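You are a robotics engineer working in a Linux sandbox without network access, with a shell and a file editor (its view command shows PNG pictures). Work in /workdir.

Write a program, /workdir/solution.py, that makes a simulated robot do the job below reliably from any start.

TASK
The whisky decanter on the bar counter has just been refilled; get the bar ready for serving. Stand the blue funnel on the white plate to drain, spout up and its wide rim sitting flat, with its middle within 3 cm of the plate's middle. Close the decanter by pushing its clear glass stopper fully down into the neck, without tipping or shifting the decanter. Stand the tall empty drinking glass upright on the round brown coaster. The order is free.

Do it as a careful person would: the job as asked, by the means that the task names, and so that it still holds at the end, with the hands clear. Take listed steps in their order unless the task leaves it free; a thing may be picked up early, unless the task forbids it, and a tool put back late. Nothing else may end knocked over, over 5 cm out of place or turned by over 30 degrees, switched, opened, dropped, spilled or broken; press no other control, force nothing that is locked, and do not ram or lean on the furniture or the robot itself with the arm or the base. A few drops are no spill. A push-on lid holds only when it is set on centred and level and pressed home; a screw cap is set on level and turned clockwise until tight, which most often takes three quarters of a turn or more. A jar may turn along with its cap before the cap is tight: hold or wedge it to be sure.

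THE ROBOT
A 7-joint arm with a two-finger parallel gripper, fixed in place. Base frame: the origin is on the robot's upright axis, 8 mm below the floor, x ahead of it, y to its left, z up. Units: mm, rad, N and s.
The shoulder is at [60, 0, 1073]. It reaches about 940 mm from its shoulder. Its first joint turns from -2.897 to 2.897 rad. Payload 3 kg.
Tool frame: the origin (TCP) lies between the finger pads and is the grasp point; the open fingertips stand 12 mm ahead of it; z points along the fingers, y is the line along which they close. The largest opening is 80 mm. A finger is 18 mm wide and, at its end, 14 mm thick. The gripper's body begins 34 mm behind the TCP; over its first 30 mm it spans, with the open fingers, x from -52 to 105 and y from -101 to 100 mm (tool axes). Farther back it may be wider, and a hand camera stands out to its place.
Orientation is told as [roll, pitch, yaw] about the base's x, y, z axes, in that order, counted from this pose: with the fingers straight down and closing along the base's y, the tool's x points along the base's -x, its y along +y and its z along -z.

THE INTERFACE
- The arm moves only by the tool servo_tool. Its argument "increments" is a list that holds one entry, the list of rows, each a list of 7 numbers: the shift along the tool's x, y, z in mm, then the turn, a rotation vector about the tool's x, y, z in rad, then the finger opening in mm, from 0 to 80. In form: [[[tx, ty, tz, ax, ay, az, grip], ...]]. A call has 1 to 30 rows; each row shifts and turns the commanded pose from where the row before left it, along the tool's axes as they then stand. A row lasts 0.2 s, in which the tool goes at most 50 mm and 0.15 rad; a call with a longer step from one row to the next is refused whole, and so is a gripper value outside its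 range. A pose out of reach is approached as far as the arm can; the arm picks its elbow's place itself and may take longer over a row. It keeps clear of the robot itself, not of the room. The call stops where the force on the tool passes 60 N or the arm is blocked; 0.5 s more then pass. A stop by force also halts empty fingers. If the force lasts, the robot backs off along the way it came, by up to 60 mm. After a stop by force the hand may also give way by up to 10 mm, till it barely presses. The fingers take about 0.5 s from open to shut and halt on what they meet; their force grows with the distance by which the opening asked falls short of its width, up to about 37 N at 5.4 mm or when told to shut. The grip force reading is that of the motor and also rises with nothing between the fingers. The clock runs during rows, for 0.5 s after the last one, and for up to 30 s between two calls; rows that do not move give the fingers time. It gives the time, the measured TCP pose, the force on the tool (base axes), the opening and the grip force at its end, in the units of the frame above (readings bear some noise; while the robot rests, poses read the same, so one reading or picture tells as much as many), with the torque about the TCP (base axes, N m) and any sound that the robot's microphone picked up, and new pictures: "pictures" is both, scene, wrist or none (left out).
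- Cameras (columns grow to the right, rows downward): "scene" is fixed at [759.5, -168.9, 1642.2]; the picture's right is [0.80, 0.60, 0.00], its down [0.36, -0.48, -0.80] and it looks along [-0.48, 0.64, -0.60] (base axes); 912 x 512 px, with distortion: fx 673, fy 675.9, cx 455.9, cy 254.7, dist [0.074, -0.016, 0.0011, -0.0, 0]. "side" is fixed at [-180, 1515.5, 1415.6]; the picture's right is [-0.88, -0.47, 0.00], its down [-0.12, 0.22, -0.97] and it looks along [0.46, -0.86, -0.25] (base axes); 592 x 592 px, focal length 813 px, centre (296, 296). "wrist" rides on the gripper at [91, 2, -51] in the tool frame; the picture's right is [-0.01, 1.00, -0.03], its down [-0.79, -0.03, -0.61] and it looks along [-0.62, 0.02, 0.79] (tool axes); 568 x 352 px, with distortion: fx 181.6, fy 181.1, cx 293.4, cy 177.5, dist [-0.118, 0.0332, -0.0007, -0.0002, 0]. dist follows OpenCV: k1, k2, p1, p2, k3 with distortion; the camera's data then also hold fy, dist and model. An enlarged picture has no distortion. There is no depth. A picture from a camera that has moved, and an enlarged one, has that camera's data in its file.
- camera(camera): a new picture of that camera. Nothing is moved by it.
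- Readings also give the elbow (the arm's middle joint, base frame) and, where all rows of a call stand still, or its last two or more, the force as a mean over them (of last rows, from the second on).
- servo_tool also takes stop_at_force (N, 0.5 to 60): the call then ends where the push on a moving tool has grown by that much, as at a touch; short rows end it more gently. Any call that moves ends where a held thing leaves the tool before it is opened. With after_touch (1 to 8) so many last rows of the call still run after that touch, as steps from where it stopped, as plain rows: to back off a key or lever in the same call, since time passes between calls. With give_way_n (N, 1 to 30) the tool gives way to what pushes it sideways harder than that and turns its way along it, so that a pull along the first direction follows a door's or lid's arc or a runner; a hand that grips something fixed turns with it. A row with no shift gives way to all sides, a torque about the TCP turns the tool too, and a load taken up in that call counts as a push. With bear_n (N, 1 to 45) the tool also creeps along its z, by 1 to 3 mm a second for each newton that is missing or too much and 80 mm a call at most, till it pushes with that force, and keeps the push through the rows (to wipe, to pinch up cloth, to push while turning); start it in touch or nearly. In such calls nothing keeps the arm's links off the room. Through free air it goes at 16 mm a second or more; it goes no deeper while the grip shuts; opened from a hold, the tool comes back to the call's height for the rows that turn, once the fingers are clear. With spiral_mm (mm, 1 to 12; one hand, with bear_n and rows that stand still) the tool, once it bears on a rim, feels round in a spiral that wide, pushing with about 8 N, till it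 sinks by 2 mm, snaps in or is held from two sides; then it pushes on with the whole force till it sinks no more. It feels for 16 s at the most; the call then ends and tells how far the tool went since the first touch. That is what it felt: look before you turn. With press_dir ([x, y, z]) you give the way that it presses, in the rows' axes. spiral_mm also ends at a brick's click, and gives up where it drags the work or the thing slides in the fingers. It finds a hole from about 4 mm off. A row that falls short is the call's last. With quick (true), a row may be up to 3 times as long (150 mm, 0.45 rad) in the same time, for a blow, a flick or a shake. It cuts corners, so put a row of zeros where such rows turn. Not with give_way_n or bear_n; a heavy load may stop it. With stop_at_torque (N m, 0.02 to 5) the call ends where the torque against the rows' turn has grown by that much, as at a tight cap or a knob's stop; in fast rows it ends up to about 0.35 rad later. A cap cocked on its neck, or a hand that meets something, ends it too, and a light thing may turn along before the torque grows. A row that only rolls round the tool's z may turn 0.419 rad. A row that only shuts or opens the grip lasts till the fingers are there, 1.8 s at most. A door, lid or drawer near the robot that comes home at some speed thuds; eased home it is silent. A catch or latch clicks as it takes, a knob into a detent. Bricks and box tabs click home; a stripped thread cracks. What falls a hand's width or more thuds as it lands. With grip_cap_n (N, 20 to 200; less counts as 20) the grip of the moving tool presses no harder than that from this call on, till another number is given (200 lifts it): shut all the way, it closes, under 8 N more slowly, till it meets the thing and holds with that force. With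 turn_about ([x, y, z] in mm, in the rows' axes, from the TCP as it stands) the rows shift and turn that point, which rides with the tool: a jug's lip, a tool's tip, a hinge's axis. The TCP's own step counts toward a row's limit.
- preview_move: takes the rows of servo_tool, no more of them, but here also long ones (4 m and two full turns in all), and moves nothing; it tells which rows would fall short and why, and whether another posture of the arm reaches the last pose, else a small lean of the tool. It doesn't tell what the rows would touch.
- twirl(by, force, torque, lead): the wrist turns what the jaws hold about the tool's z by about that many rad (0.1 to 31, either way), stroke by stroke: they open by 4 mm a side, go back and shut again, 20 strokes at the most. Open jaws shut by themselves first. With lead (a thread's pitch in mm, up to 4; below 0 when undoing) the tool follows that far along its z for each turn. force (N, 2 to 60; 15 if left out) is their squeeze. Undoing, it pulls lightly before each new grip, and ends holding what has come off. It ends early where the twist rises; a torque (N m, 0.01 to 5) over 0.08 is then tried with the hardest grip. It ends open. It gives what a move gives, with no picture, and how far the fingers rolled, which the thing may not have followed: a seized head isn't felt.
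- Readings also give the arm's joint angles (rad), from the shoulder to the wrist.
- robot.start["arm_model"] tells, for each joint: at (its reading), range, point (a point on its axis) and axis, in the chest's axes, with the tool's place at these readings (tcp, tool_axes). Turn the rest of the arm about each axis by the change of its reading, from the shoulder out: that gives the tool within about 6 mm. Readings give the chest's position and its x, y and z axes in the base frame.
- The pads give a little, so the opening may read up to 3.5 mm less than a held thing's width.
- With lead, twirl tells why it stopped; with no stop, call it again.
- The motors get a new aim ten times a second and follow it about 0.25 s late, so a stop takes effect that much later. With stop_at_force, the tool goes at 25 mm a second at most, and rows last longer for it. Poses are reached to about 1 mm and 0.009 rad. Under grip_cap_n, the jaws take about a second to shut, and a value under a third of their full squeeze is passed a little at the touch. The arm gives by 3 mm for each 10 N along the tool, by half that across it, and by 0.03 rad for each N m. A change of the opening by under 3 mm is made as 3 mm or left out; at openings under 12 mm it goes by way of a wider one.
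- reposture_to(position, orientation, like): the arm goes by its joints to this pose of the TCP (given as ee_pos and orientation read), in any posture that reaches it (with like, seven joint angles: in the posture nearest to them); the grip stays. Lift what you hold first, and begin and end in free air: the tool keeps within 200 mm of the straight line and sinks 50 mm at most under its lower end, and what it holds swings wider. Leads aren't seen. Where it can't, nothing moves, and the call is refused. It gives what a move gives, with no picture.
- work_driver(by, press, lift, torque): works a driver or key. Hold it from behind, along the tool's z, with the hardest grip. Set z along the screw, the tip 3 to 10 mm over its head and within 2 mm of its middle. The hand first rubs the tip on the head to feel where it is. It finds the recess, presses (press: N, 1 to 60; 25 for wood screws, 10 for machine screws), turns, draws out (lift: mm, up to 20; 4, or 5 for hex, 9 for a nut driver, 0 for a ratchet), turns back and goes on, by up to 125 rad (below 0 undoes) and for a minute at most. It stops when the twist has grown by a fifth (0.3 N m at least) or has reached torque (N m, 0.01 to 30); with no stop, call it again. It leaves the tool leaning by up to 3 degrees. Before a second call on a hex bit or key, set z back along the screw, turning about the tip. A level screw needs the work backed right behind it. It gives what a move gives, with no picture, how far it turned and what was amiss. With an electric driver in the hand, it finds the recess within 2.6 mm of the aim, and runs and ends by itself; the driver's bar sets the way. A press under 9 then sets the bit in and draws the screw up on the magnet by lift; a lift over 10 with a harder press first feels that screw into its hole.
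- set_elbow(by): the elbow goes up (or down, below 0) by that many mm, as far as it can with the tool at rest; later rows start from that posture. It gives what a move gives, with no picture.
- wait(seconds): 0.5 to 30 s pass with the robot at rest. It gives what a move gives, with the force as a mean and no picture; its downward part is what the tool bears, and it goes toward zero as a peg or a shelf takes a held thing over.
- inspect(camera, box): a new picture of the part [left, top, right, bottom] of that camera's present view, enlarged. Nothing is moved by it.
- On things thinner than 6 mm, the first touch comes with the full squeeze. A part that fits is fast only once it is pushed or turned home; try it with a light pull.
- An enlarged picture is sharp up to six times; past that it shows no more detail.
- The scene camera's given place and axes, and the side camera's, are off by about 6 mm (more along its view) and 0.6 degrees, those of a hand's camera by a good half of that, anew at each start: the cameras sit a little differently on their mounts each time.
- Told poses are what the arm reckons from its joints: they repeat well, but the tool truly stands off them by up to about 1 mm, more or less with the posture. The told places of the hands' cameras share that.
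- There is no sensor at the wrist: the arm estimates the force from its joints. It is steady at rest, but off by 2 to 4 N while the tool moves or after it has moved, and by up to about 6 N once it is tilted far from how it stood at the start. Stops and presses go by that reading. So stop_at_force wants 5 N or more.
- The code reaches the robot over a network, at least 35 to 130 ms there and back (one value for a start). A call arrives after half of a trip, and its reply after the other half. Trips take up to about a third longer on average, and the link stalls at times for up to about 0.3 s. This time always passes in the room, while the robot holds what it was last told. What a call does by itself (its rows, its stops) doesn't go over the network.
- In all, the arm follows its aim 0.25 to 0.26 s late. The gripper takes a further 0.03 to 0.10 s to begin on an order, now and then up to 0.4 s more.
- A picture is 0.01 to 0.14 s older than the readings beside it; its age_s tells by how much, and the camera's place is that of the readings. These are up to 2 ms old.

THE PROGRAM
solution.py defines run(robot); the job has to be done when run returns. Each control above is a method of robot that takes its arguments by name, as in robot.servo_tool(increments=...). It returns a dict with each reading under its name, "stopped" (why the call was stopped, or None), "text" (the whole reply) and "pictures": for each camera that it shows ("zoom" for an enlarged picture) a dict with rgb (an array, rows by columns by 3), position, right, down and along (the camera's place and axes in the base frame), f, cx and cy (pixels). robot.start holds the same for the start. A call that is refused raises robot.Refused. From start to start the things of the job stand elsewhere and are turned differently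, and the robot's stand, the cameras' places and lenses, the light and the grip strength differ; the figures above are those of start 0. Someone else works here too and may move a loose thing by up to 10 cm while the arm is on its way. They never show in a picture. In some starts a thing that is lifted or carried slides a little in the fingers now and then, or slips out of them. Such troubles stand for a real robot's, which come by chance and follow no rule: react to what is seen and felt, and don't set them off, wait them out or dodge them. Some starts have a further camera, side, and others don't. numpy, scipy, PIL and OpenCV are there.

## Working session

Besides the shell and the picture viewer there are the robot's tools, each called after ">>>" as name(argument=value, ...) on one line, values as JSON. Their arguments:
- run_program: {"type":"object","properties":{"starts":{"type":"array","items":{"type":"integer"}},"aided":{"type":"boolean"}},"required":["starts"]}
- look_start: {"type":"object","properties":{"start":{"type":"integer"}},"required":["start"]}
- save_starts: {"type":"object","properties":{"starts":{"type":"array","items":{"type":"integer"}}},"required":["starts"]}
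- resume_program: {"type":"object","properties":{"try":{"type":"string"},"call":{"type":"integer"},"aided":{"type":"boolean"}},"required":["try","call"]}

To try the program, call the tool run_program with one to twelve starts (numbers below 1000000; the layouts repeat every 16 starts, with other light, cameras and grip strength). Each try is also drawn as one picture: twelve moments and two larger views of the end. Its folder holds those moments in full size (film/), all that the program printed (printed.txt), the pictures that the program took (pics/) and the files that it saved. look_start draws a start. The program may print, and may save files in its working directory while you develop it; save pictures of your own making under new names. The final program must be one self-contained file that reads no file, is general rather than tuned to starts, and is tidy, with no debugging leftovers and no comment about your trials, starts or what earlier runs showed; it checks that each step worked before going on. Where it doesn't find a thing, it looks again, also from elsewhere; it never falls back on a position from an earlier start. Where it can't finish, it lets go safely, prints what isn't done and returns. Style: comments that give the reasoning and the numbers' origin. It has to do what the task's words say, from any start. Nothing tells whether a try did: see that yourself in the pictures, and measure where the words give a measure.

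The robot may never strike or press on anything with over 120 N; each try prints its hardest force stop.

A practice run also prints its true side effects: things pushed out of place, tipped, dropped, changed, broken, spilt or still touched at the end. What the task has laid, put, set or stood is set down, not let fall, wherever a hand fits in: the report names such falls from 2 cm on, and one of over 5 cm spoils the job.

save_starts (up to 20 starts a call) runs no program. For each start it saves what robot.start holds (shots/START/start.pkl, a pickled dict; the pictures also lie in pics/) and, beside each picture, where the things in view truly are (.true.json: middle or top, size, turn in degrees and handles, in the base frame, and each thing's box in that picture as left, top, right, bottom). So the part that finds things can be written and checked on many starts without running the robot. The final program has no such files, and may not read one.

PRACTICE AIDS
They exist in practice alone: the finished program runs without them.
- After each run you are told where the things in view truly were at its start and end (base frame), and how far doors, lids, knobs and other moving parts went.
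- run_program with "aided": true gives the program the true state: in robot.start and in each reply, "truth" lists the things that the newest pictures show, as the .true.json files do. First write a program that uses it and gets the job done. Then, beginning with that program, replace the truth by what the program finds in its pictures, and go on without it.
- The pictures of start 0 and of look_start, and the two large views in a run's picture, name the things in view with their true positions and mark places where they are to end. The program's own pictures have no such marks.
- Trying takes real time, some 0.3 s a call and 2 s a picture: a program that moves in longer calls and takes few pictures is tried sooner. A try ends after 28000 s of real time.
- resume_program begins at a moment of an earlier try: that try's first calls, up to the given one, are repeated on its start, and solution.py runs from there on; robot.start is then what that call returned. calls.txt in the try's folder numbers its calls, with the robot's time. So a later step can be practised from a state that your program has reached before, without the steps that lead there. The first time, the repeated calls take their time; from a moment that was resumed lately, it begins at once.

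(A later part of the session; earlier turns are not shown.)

>>> run_program(starts=[224,225,226,227,228,229,230,231,232,233,234,235])

```text
start 224: the program ran to its end; ended at 227 s after 117 calls; force stops 0; side effects: none; picture: runs/035_start224/film.png
truly, at the start (base frame, mm): funnel middle [325.0, 342.0, 985.0], turned -136.0 degrees; side plate middle [244.0, 553.0, 932.0], turned 112.0 degrees; crystal decanter middle [447.0, 209.0, 1026.0], turned -73.0 degrees; highball glass middle [479.0, 551.0, 995.0], turned -47.0 degrees; coaster middle [576.0, 670.0, 926.0], turned 151.0 degrees; decanter stopper middle [509.0, 356.0, 960.0], turned -11.0 degrees; whisky tumbler middle [567.0, 501.0, 1460.0], turned -47.0 degrees
truly, at the end (base frame, mm): funnel middle [243.0, 553.0, 991.0], turned -94.0 degrees; side plate middle [244.0, 553.0, 932.0], turned 112.0 degrees; crystal decanter middle [447.0, 209.0, 1026.0], turned -73.0 degrees; highball glass middle [575.0, 668.0, 1002.0], turned -48.0 degrees; coaster middle [576.0, 670.0, 926.0], turned 151.0 degrees; decanter stopper middle [447.0, 209.0, 1145.0], turned 3.0 degrees; whisky tumbler middle [418.0, 679.0, 1460.0], turned -40.0 degrees; whisky tumbler middle [491.0, 591.0, 1460.0], turned -55.0 degrees; whisky tumbler middle [345.0, 768.0, 1460.0], turned -58.0 degrees
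truly, parts that move: left bar cabinet drawer slides from 0 (shut) to 408 (open) mm: 0 at the start, 0 to 0 on the way, 0 at the end
The bar is ready.

start 225: the program ran to its end; ended at 357 s after 210 calls; force stops 0; side effects: tall glass tipped; tall glass was dropped, not set down; picture: runs/035_start225/film.png
truly, at the start (base frame, mm): funnel middle [386.0, 506.0, 968.0], turned 76.0 degrees; side plate middle [130.0, 543.0, 915.0], turned -27.0 degrees; crystal decanter middle [541.0, 448.0, 1009.0], turned 42.0 degrees; highball glass middle [272.0, 745.0, 978.0], turned 170.0 degrees; coaster middle [114.0, 755.0, 909.0], turned -28.0 degrees; bitters bottle middle [338.0, 641.0, 970.0], turned -10.0 degrees; decanter stopper middle [480.0, 646.0, 943.0], turned -3.0 degrees
truly, at the end (base frame, mm): funnel middle [130.0, 544.0, 974.0], turned 106.0 degrees; side plate middle [130.0, 543.0, 915.0], turned -27.0 degrees; crystal decanter middle [541.0, 448.0, 1009.0], turned 42.0 degrees; highball glass middle [272.0, 843.0, 935.0], turned -151.0 degrees; coaster middle [114.0, 755.0, 909.0], turned -28.0 degrees; decanter stopper middle [541.0, 448.0, 1128.0], turned 6.0 degrees; bitters bottle middle [338.0, 641.0, 970.0], turned -10.0 degrees
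truly, parts that move: left bar cabinet drawer slides from 0 (shut) to 408 (open) mm: 52.2 at the start, 52.2 to 52.2 on the way, 52.2 at the end
Looking again, because the glass slipped out of the fingers.
Not found: glass
Not found: glass
Not done: the glass is not in its place at the coaster.

start 226: the program ran to its end; ended at 236 s after 116 calls; force stops 0; side effects: none; picture: runs/035_start226/film.png
truly, at the start (base frame, mm): funnel middle [333.0, 453.0, 974.0], turned 65.0 degrees; side plate middle [204.0, 611.0, 922.0], turned -49.0 degrees; crystal decanter middle [443.0, 275.0, 1015.0], turned 89.0 degrees; highball glass middle [468.0, 569.0, 984.0], turned -58.0 degrees; coaster middle [391.0, 689.0, 915.0], turned -94.0 degrees
truly, at the end (base frame, mm): funnel middle [204.0, 613.0, 980.0], turned 84.0 degrees; side plate middle [204.0, 612.0, 922.0], turned -49.0 degrees; crystal decanter middle [443.0, 275.0, 1015.0], turned 89.0 degrees; highball glass middle [388.0, 687.0, 991.0], turned -47.0 degrees; coaster middle [391.0, 689.0, 915.0], turned -94.0 degrees; decanter stopper middle [443.0, 275.0, 1135.0], turned 19.0 degrees
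truly, parts that move: left bar cabinet drawer slides from 0 (shut) to 408 (open) mm: 0 at the start, 0 to 0 on the way, 0 at the end
The bar is ready.

start 227: the program ran to its end; ended at 229 s after 120 calls; force stops 0; side effects: none; picture: runs/035_start227/film.png
truly, at the start (base frame, mm): funnel middle [410.0, 299.0, 976.0], turned -24.0 degrees; side plate middle [237.0, 559.0, 923.0], turned 32.0 degrees; crystal decanter middle [498.0, 171.0, 1017.0], turned -140.0 degrees; highball glass middle [487.0, 546.0, 986.0], turned 135.0 degrees; coaster middle [344.0, 742.0, 917.0], turned -161.0 degrees; whisky tumbler middle [528.0, 588.0, 1451.0], turned -56.0 degrees
truly, at the end (base frame, mm): funnel middle [237.0, 562.0, 982.0], turned -1.0 degrees; side plate middle [237.0, 559.0, 923.0], turned 32.0 degrees; crystal decanter middle [498.0, 171.0, 1017.0], turned -140.0 degrees; highball glass middle [346.0, 742.0, 993.0], turned 151.0 degrees; coaster middle [344.0, 742.0, 917.0], turned -161.0 degrees; whisky tumbler middle [528.0, 588.0, 1451.0], turned -56.0 degrees; decanter stopper middle [498.0, 171.0, 1136.0], turned -52.0 degrees
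truly, parts that move: left bar cabinet drawer slides from 0 (shut) to 408 (open) mm: 0 at the start, 0 to 0 on the way, 0 at the end
The bar is ready.

start 228: the program ran to its end; ended at 541 s after 299 calls; force stops 0; side effects: none; picture: runs/035_start228/film.png
truly, at the start (base frame, mm): funnel middle [341.0, 499.0, 973.0], turned -25.0 degrees; side plate middle [172.0, 657.0, 921.0], turned -24.0 degrees; crystal decanter middle [450.0, 246.0, 1014.0], turned -34.0 degrees; highball glass middle [446.0, 611.0, 983.0], turned -48.0 degrees; coaster middle [314.0, 882.0, 914.0], turned -92.0 degrees; whisky tumbler middle [357.0, 728.0, 1448.0], turned -34.0 degrees; whisky tumbler middle [440.0, 650.0, 1448.0], turned -49.0 degrees; whisky tumbler middle [275.0, 810.0, 1448.0], turned -51.0 degrees
truly, at the end (base frame, mm): funnel middle [192.0, 647.0, 983.0], turned -3.0 degrees; side plate middle [183.0, 654.0, 921.0], turned -20.0 degrees; crystal decanter middle [450.0, 246.0, 1014.0], turned -34.0 degrees; highball glass middle [313.0, 883.0, 990.0], turned -35.0 degrees; coaster middle [314.0, 882.0, 914.0], turned -92.0 degrees; whisky tumbler middle [357.0, 728.0, 1448.0], turned -34.0 degrees; decanter stopper middle [450.0, 246.0, 1134.0], turned -51.0 degrees; whisky tumbler middle [275.0, 810.0, 1448.0], turned -51.0 degrees; whisky tumbler middle [440.0, 650.0, 1448.0], turned -49.0 degrees
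truly, parts that move: left bar cabinet drawer slides from 0 (shut) to 408 (open) mm: 0 at the start, 0 to 0 on the way, 0 at the end
Not done: the funnel is not in its place at the plate.

start 229: the program ran to its end; ended at 253 s after 127 calls; force stops 0; side effects: none; picture: runs/035_start229/film.png
truly, at the start (base frame, mm): funnel middle [429.0, 331.0, 981.0], turned 174.0 degrees; side plate middle [227.0, 430.0, 928.0], turned 41.0 degrees; crystal decanter middle [501.0, 148.0, 1022.0], turned -23.0 degrees; highball glass middle [496.0, 490.0, 991.0], turned 166.0 degrees; coaster middle [326.0, 725.0, 922.0], turned 79.0 degrees; whisky tumbler middle [334.0, 676.0, 1455.0], turned -47.0 degrees; whisky tumbler middle [423.0, 601.0, 1455.0], turned -30.0 degrees; whisky tumbler middle [511.0, 528.0, 1455.0], turned -45.0 degrees
truly, at the end (base frame, mm): funnel middle [227.0, 431.0, 987.0], turned -106.0 degrees; side plate middle [227.0, 430.0, 928.0], turned 41.0 degrees; crystal decanter middle [502.0, 148.0, 1022.0], turned -23.0 degrees; highball glass middle [326.0, 724.0, 998.0], turned -173.0 degrees; coaster middle [326.0, 725.0, 922.0], turned 79.0 degrees; decanter stopper middle [502.0, 148.0, 1141.0], turned -38.0 degrees; whisky tumbler middle [423.0, 601.0, 1455.0], turned -30.0 degrees; whisky tumbler middle [334.0, 676.0, 1455.0], turned -47.0 degrees; whisky tumbler middle [511.0, 528.0, 1455.0], turned -45.0 degrees
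truly, parts that move: left bar cabinet drawer slides from 0 (shut) to 408 (open) mm: 0 at the start, 0 to 0 on the way, 0 at the end
The bar is ready.

start 230: the program ran to its end; ended at 259 s after 120 calls; force stops 0; side effects: none; picture: runs/035_start230/film.png
truly, at the start (base frame, mm): funnel middle [328.0, 432.0, 984.0], turned -141.0 degrees; side plate middle [179.0, 664.0, 932.0], turned 85.0 degrees; crystal decanter middle [430.0, 268.0, 1026.0], turned -130.0 degrees; highball glass middle [417.0, 555.0, 995.0], turned -64.0 degrees; coaster middle [346.0, 884.0, 925.0], turned -28.0 degrees; whisky tumbler middle [509.0, 568.0, 1459.0], turned -43.0 degrees; whisky tumbler middle [427.0, 652.0, 1459.0], turned -51.0 degrees; whisky tumbler middle [347.0, 734.0, 1459.0], turned -36.0 degrees; decanter stopper middle [495.0, 438.0, 960.0], turned -46.0 degrees
truly, at the end (base frame, mm): funnel middle [179.0, 666.0, 991.0], turned -123.0 degrees; side plate middle [179.0, 664.0, 932.0], turned 85.0 degrees; crystal decanter middle [430.0, 268.0, 1026.0], turned -130.0 degrees; highball glass middle [345.0, 882.0, 1002.0], turned -58.0 degrees; coaster middle [346.0, 884.0, 925.0], turned -28.0 degrees; whisky tumbler middle [347.0, 734.0, 1459.0], turned -36.0 degrees; decanter stopper middle [430.0, 268.0, 1145.0], turned -37.0 degrees; whisky tumbler middle [427.0, 652.0, 1459.0], turned -51.0 degrees; raspberry syrup bottle middle [370.0, 673.0, 1031.0], turned -78.0 degrees
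truly, parts that move: left bar cabinet drawer slides from 0 (shut) to 408 (open) mm: 0 at the start, 0 to 0 on the way, 0 at the end
The bar is ready.

start 231: the program ran to its end; ended at 228 s after 116 calls; force stops 0; side effects: none; picture: runs/035_start231/film.png
truly, at the start (base frame, mm): funnel middle [424.0, 350.0, 968.0], turned -130.0 degrees; side plate middle [257.0, 519.0, 915.0], turned 101.0 degrees; crystal decanter middle [523.0, 220.0, 1009.0], turned -138.0 degrees; highball glass middle [471.0, 554.0, 978.0], turned 37.0 degrees; coaster middle [391.0, 790.0, 909.0], turned 167.0 degrees; whisky tumbler middle [662.0, 420.0, 1443.0], turned -42.0 degrees; whisky tumbler middle [588.0, 508.0, 1443.0], turned -47.0 degrees; decanter stopper middle [564.0, 380.0, 943.0], turned -50.0 degrees; whisky tumbler middle [512.0, 598.0, 1443.0], turned -56.0 degrees; drink can middle [666.0, 343.0, 966.0], turned 88.0 degrees
truly, at the end (base frame, mm): funnel middle [258.0, 521.0, 974.0], turned -86.0 degrees; side plate middle [257.0, 519.0, 915.0], turned 101.0 degrees; crystal decanter middle [526.0, 220.0, 1009.0], turned -138.0 degrees; highball glass middle [391.0, 788.0, 985.0], turned 50.0 degrees; coaster middle [391.0, 790.0, 909.0], turned 167.0 degrees; whisky tumbler middle [440.0, 686.0, 1443.0], turned -41.0 degrees; whisky tumbler middle [512.0, 598.0, 1443.0], turned -56.0 degrees
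truly, parts that move: left glass cabinet right door turns from 0 (shut) to 92 (open) degrees: 0 at the start, 0 to 0 on the way, 0 at the end; left bar cabinet drawer slides from 0 (shut) to 408 (open) mm: 0 at the start, 0 to 0 on the way, 0 at the end
The bar is ready.

start 232: the program ran to its end; ended at 242 s after 124 calls; force stops 0; side effects: none; picture: runs/035_start232/film.png
truly, at the start (base frame, mm): funnel middle [246.0, 412.0, 979.0], turned 141.0 degrees; side plate middle [69.0, 667.0, 926.0], turned -48.0 degrees; crystal decanter middle [389.0, 294.0, 1020.0], turned -180.0 degrees; highball glass middle [407.0, 609.0, 989.0], turned 143.0 degrees; coaster middle [393.0, 815.0, 920.0], turned 69.0 degrees; decanter stopper middle [473.0, 458.0, 954.0], turned -44.0 degrees; wine cork middle [564.0, 538.0, 938.0], turned -44.0 degrees
truly, at the end (base frame, mm): funnel middle [70.0, 668.0, 985.0], turned -163.0 degrees; side plate middle [69.0, 667.0, 926.0], turned -48.0 degrees; crystal decanter middle [387.0, 292.0, 1020.0], turned -180.0 degrees; highball glass middle [393.0, 816.0, 996.0], turned 145.0 degrees; coaster middle [393.0, 815.0, 920.0], turned 69.0 degrees; decanter stopper middle [387.0, 292.0, 1139.0], turned -18.0 degrees
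truly, parts that move: left bar cabinet drawer slides from 0 (shut) to 408 (open) mm: 0 at the start, 0 to 0 on the way, 0 at the end
The bar is ready.

start 233: the program ran to its end; ended at 264 s after 133 calls; force stops 0; side effects: none; picture: runs/035_start233/film.png
truly, at the start (base frame, mm): funnel middle [501.0, 87.0, 971.0], turned -162.0 degrees; side plate middle [457.0, 367.0, 919.0], turned 137.0 degrees; crystal decanter middle [635.0, -28.0, 1012.0], turned -170.0 degrees; highball glass middle [698.0, 228.0, 981.0], turned -176.0 degrees; coaster middle [657.0, 557.0, 912.0], turned 17.0 degrees
truly, at the end (base frame, mm): funnel middle [457.0, 369.0, 977.0], turned -130.0 degrees; side plate middle [457.0, 367.0, 919.0], turned 137.0 degrees; crystal decanter middle [636.0, -28.0, 1012.0], turned -170.0 degrees; highball glass middle [656.0, 559.0, 988.0], turned -148.0 degrees; coaster middle [657.0, 557.0, 912.0], turned 17.0 degrees; decanter stopper middle [636.0, -28.0, 1132.0], turned 83.0 degrees
truly, parts that move: left bar cabinet drawer slides from 0 (shut) to 408 (open) mm: 0 at the start, 0 to 0 on the way, 0 at the end; middle bar cabinet drawer slides from 0 (shut) to 334 (open) mm: 0 at the start, 0 to 0 on the way, 0 at the end
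The bar is ready.

start 234: the program ran to its end; ended at 228 s after 124 calls; force stops 0; side effects: none; picture: runs/035_start234/film.png
truly, at the start (base frame, mm): funnel middle [341.0, 504.0, 969.0], turned -130.0 degrees; side plate middle [106.0, 456.0, 916.0], turned -120.0 degrees; crystal decanter middle [563.0, 410.0, 1010.0], turned -177.0 degrees; highball glass middle [321.0, 678.0, 979.0], turned -12.0 degrees; coaster middle [169.0, 755.0, 910.0], turned -114.0 degrees; ginger beer bottle middle [42.0, 716.0, 992.0], turned 40.0 degrees
truly, at the end (base frame, mm): funnel middle [106.0, 457.0, 975.0], turned -108.0 degrees; side plate middle [106.0, 456.0, 916.0], turned -120.0 degrees; crystal decanter middle [563.0, 410.0, 1010.0], turned -177.0 degrees; highball glass middle [169.0, 754.0, 986.0], turned 14.0 degrees; coaster middle [169.0, 755.0, 910.0], turned -114.0 degrees; decanter stopper middle [563.0, 410.0, 1129.0], turned -17.0 degrees
truly, parts that move: left bar cabinet drawer slides from 0 (shut) to 408 (open) mm: 0 at the start, 0 to 0 on the way, 0 at the end
The bar is ready.

start 235: the program ran to its end; ended at 255 s after 129 calls; force stops 0; side effects: none; picture: runs/035_start235/film.png
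truly, at the start (base frame, mm): funnel middle [313.0, 320.0, 978.0], turned -51.0 degrees; side plate middle [152.0, 461.0, 926.0], turned -39.0 degrees; crystal decanter middle [456.0, 143.0, 1019.0], turned -142.0 degrees; highball glass middle [419.0, 535.0, 988.0], turned -77.0 degrees; coaster middle [242.0, 726.0, 919.0], turned 83.0 degrees; whisky tumbler middle [255.0, 687.0, 1453.0], turned -46.0 degrees
truly, at the end (base frame, mm): funnel middle [153.0, 461.0, 984.0], turned -22.0 degrees; side plate middle [152.0, 461.0, 926.0], turned -39.0 degrees; crystal decanter middle [456.0, 142.0, 1019.0], turned -142.0 degrees; highball glass middle [244.0, 725.0, 995.0], turned -53.0 degrees; coaster middle [242.0, 726.0, 919.0], turned 83.0 degrees; decanter stopper middle [456.0, 142.0, 1139.0], turned -37.0 degrees; whisky tumbler middle [255.0, 687.0, 1453.0], turned -46.0 degrees
truly, parts that move: left glass cabinet left door turns from 0 (shut) to 92 (open) degrees: 0 at the start, 0 to 0 on the way, 0 at the end; left glass cabinet right door turns from 0 (shut) to 92 (open) degrees: 0 at the start, 0 to 0 on the way, 0 at the end; left bar cabinet drawer slides from 0 (shut) to 408 (open) mm: 0 at the start, 0 to 0 on the way, 0 at the end
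The bar is ready.
```

View /workdir/runs/035_start225/film.png

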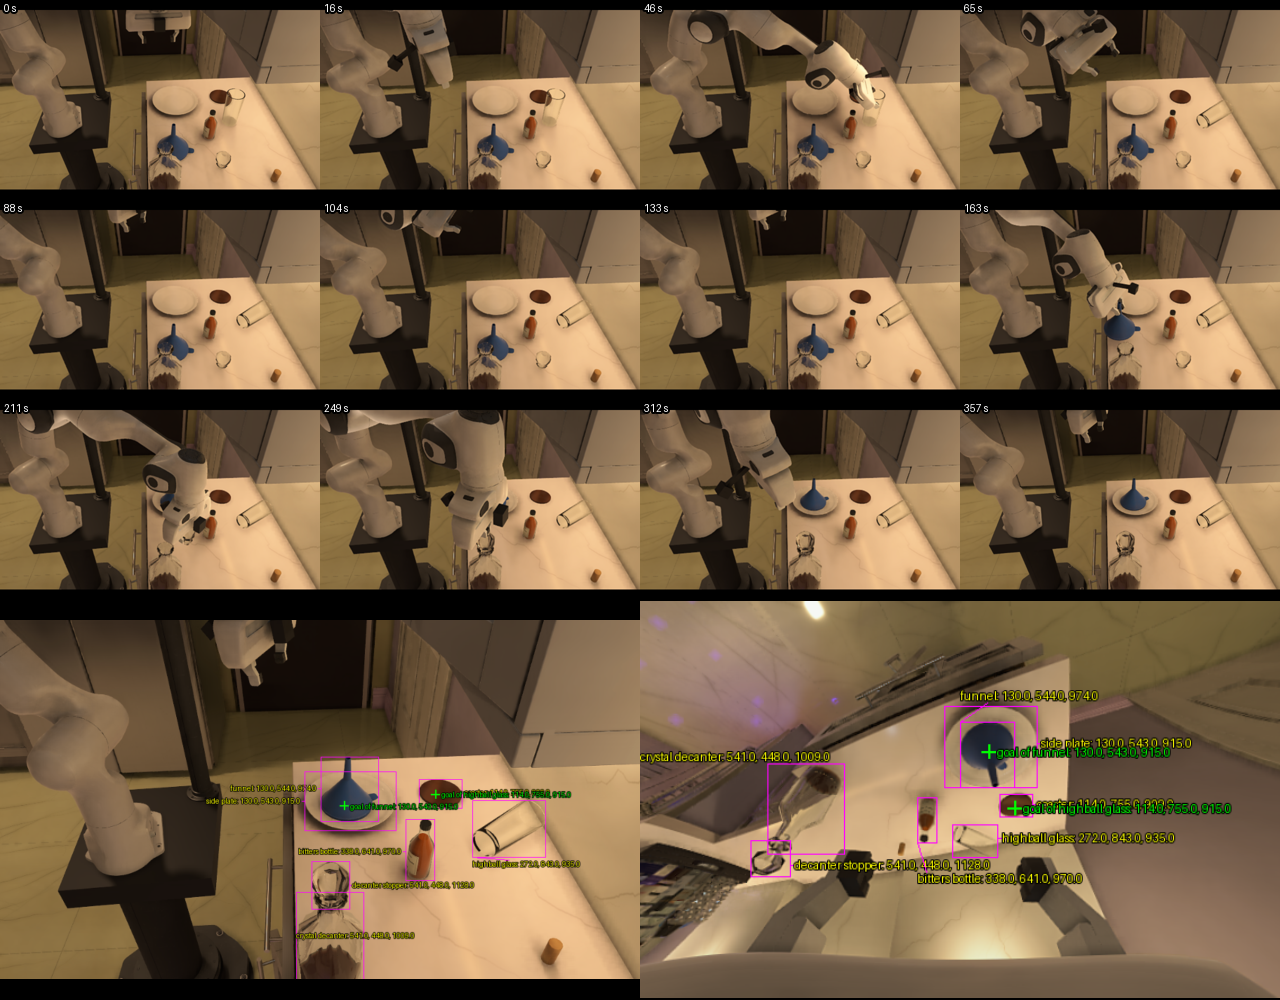

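View /workdir/runs/035_start228/film.png

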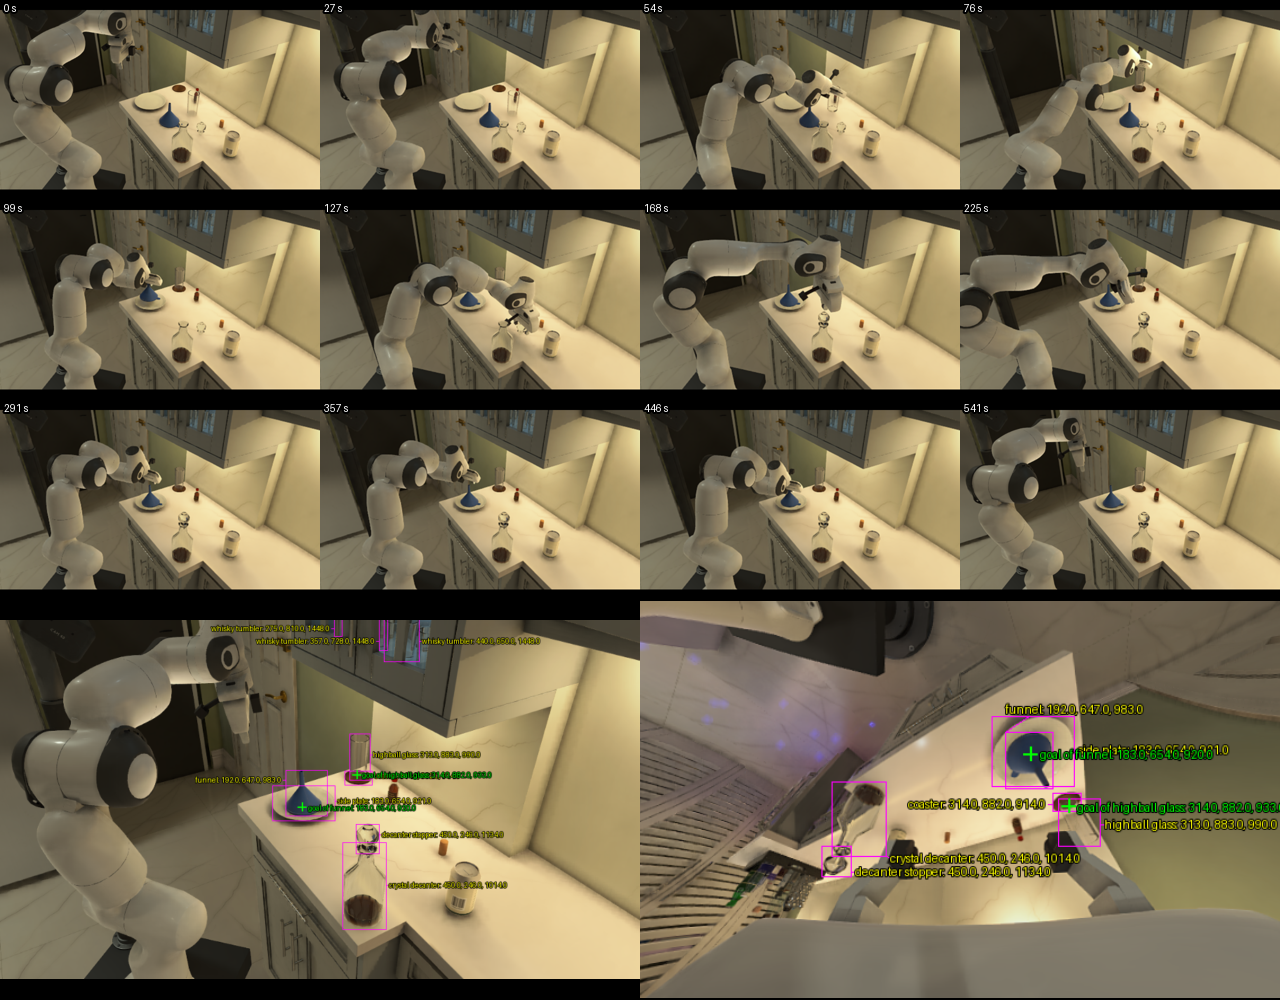

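```bash
cd /workdir && awk '$1<60{printf "%s:%s:%s ", $1,$2,substr($4,1,5)}' runs/035_start225/calls.txt; echo; echo; awk '$1>38 && $1<200 {printf "%s:%s:%s ", $1,$2,substr($4,1,3)}' runs/035_start228/calls.txt; echo; ls src; wc -l src/*; ls runs/035_start228/pics | grep png | tr '\n' ' '; cat t24.py
```

```text
1:3.9:repos 2:5.0:repos 3:5.2:camer 4:6.9:repos 5:7.0:camer 6:10.3:repos 7:10.4:inspe 8:10.6:inspe 9:10.7:inspe 10:11.6:repos 11:13.3:repos 12:13.4:inspe 13:15.8:repos 14:15.9:inspe 15:18.4:repos 16:18.6:inspe 17:22.1:repos 18:23.3:repos 19:23.4:inspe 20:25.6:repos 21:25.8:inspe 22:27.9:repos 23:29.1:repos 24:30.4:repos 25:30.5:inspe 26:37.7:repos 27:39.5:repos 28:41.1:repos 29:41.3:inspe 30:42.5:servo 31:45.8:servo 32:47.0:servo 33:48.4:servo 34:50.7:servo 35:54.4:servo 36:56.0:servo 37:59.0:repos 38:60.3:repos 39:61.1:repos 40:61.3:inspe 41:63.7:repos 42:65.3:repos 43:66.5:repos 44:66.6:inspe 45:69.0:repos 46:70.2:repos 47:70.3:inspe 48:73.4:repos 49:73.5:inspe 50:75.8:repos 51:75.9:inspe 52:78.8:repos 53:79.7:repos 54:79.9:inspe 55:81.6:repos 56:81.7:inspe 57:81.9:inspe 58:82.2:inspe 59:88.0:repos 

39:70.8:ser 40:72.0:ser 41:73.4:ser 42:75.5:ser 43:79.4:rep 44:80.6:rep 45:80.7:ins 46:81.9:ser 47:85.8:ser 48:87.4:ser 49:88.8:ser 50:91.9:ser 51:95.5:ser 52:98.9:ser 53:98.9:ins 54:99.9:ser 55:106.5:ser 56:108.0:ser 57:109.4:ser 58:110.9:ser 59:113.5:ser 60:116.3:rep 61:120.0:rep 62:121.4:rep 63:121.5:ins 64:122.7:ser 65:126.7:ser 66:128.3:ser 67:129.6:ser 68:132.8:ser 69:137.8:ser 70:142.0:ser 71:146.2:ser 72:150.3:ser 73:150.4:ins 74:151.4:ser 75:151.4:ins 76:153.5:ser 77:158.1:ser 78:159.4:ser 79:160.7:ser 80:162.1:ser 81:164.7:ser 82:166.0:rep 83:166.1:ins 84:167.8:ser 85:169.3:ser 86:172.2:ser 87:173.5:ser 88:175.7:ser 89:177.8:ser 90:184.2:ser 91:185.6:ser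 92:187.1:ser 93:190.6:rep 94:190.7:ins 95:193.0:rep 96:193.1:ins 97:196.0:rep 98:196.9:rep 99:197.0:ins 100:198.8:rep 101:198.8:ins 102:198.9:ins 103:199.0:ins 104:206.5:rep 105:207.6:rep 106:207.7:ins 107:210.3:rep 108:211.6:rep 109:213.7:rep 110:214.9:rep 111:215.0:ins 112:217.3:rep 113:217.3:ins 114:225.5:rep 115:227.1:rep 116:228.5:rep 117:228.6:ins 118:229.8:ser 119:233.7:ser 120:235.1:ser 121:236.5:ser 122:239.6:ser 123:241.2:ser 124:241.3:ins 125:242.3:ser 126:248.1:ser 127:249.8:ser 128:251.2:ser 129:252.7:ser 130:255.3:ser 131:257.0:rep 132:257.1:ins 133:260.4:rep 134:261.9:rep 135:264.4:rep 136:264.5:ins 137:266.0:rep 138:266.1:ins 139:269.1:rep 140:269.2:ins 141:271.6:rep 142:271.6:ins 143:274.6:rep 144:275.5:rep 145:275.6:ins 146:277.5:rep 147:277.6:ins 148:277.6:ins 149:277.7:ins 150:290.9:rep 151:291.9:rep 152:291.9:ins 153:292.0:ins 154:292.1:ins 155:292.3:ins 156:293.6:ser 157:297.5:ser 158:299.1:ser 159:300.4:ser 160:303.6:ser 161:305.0:ser 162:305.1:ins 163:306.0:ser 164:312.6:ser 165:314.0:ser 166:315.5:ser 167:316.9:ser 168:318.4:ser 169:321.0:ser 170:322.7:rep 171:322.8:ins 172:325.3:rep 173:326.8:rep 174:329.0:rep 175:330.3:rep 176:330.3:ins 177:332.0:rep 178:332.1:ins 179:335.1:rep 180:335.2:ins 181:337.6:rep 182:337.6:ins 183:340.5:rep 184:341.6:rep 185:341.6:ins 186:344.2:rep 187:344.3:ins 188:344.3:ins 189:344.4:ins 190:357.4:rep 191:359.1:rep 192:359.2:ins 193:360.4:ser 194:364.3:ser 195:365.9:ser 196:367.3:ser 197:370.4:ser 198:371.8:ser 199:371.9:ins 
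00_head.py
10_kin.py
20_view.py
30_counter.py
40_things.py
45_clutter.py
50_plan.py
55_grips.py
60_robot.py
70_bar.py
80_jobs.py
   55 src/00_head.py
  138 src/10_kin.py
   90 src/20_view.py
  129 src/30_counter.py
  361 src/40_things.py
   60 src/45_clutter.py
  110 src/50_plan.py
  166 src/55_grips.py
  213 src/60_robot.py
  186 src/70_bar.py
  248 src/80_jobs.py
 1756 total
000_scene.png 000_side.png 000_wrist.png 003_wrist.png 006_wrist.png 008_zoom.png 011_zoom.png 013_zoom.png 016_zoom.png 017_zoom.png 018_zoom.png 022_zoom.png 028_zoom.png 030_zoom.png 034_zoom.png 045_zoom.png 057_zoom.png 068_zoom.png 081_zoom.png 094_zoom.png 096_zoom.png 105_zoom.png 119_zoom.png 121_zoom.png 124_zoom.png 126_zoom.png 127_zoom.png 128_zoom.png 132_zoom.png 137_zoom.png 139_zoom.png 144_zoom.png 152_zoom.png 161_zoom.png 165_zoom.png 167_zoom.png 170_zoom.png 172_zoom.png 175_zoom.png 177_zoom.png 178_zoom.png 179_zoom.png 183_zoom.png 184_zoom.png 185_zoom.png 186_zoom.png 193_zoom.png 203_zoom.png 209_zoom.png 211_zoom.png 213_zoom.png 215_zoom.png 218_zoom.png 220_zoom.png 221_zoom.png 222_zoom.png 226_zoom.png 233_zoom.png 242_zoom.png 246_zoom.png 248_zoom.png 250_zoom.png 253_zoom.png 256_zoom.png 258_zoom.png 259_zoom.png 260_zoom.png 263_zoom.png 264_zoom.png 265_zoom.png 266_zoom.png 274_zoom.png 284_zoom.png 288_zoom.png 290_zoom.png 292_zoom.png 294_zoom.png 298_zoom.png 300_zoom.png 301_zoom.png 302_zoom.png 305_zoom.png 313_zoom.png 321_zoom.png 325_zoom.png 327_zoom.png 330_zoom.png 332_zoom.png 335_zoom.png 337_zoom.png 338_zoom.png 339_zoom.png from lib import *
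d=sys.argv[1];L=load_run('runs/'+d);V,err=views_of(L);ims=[]
for c in map(int,sys.argv[2:]):
    for v in V:
        if v.call==c: im=v.rgb[...,::-1].copy();cv2.putText(im,str(c),(5,40),0,1.4,(0,255,255),3);ims.append(im)
cv2.imwrite('v/a.png',tile(ims,3,400,300))
```

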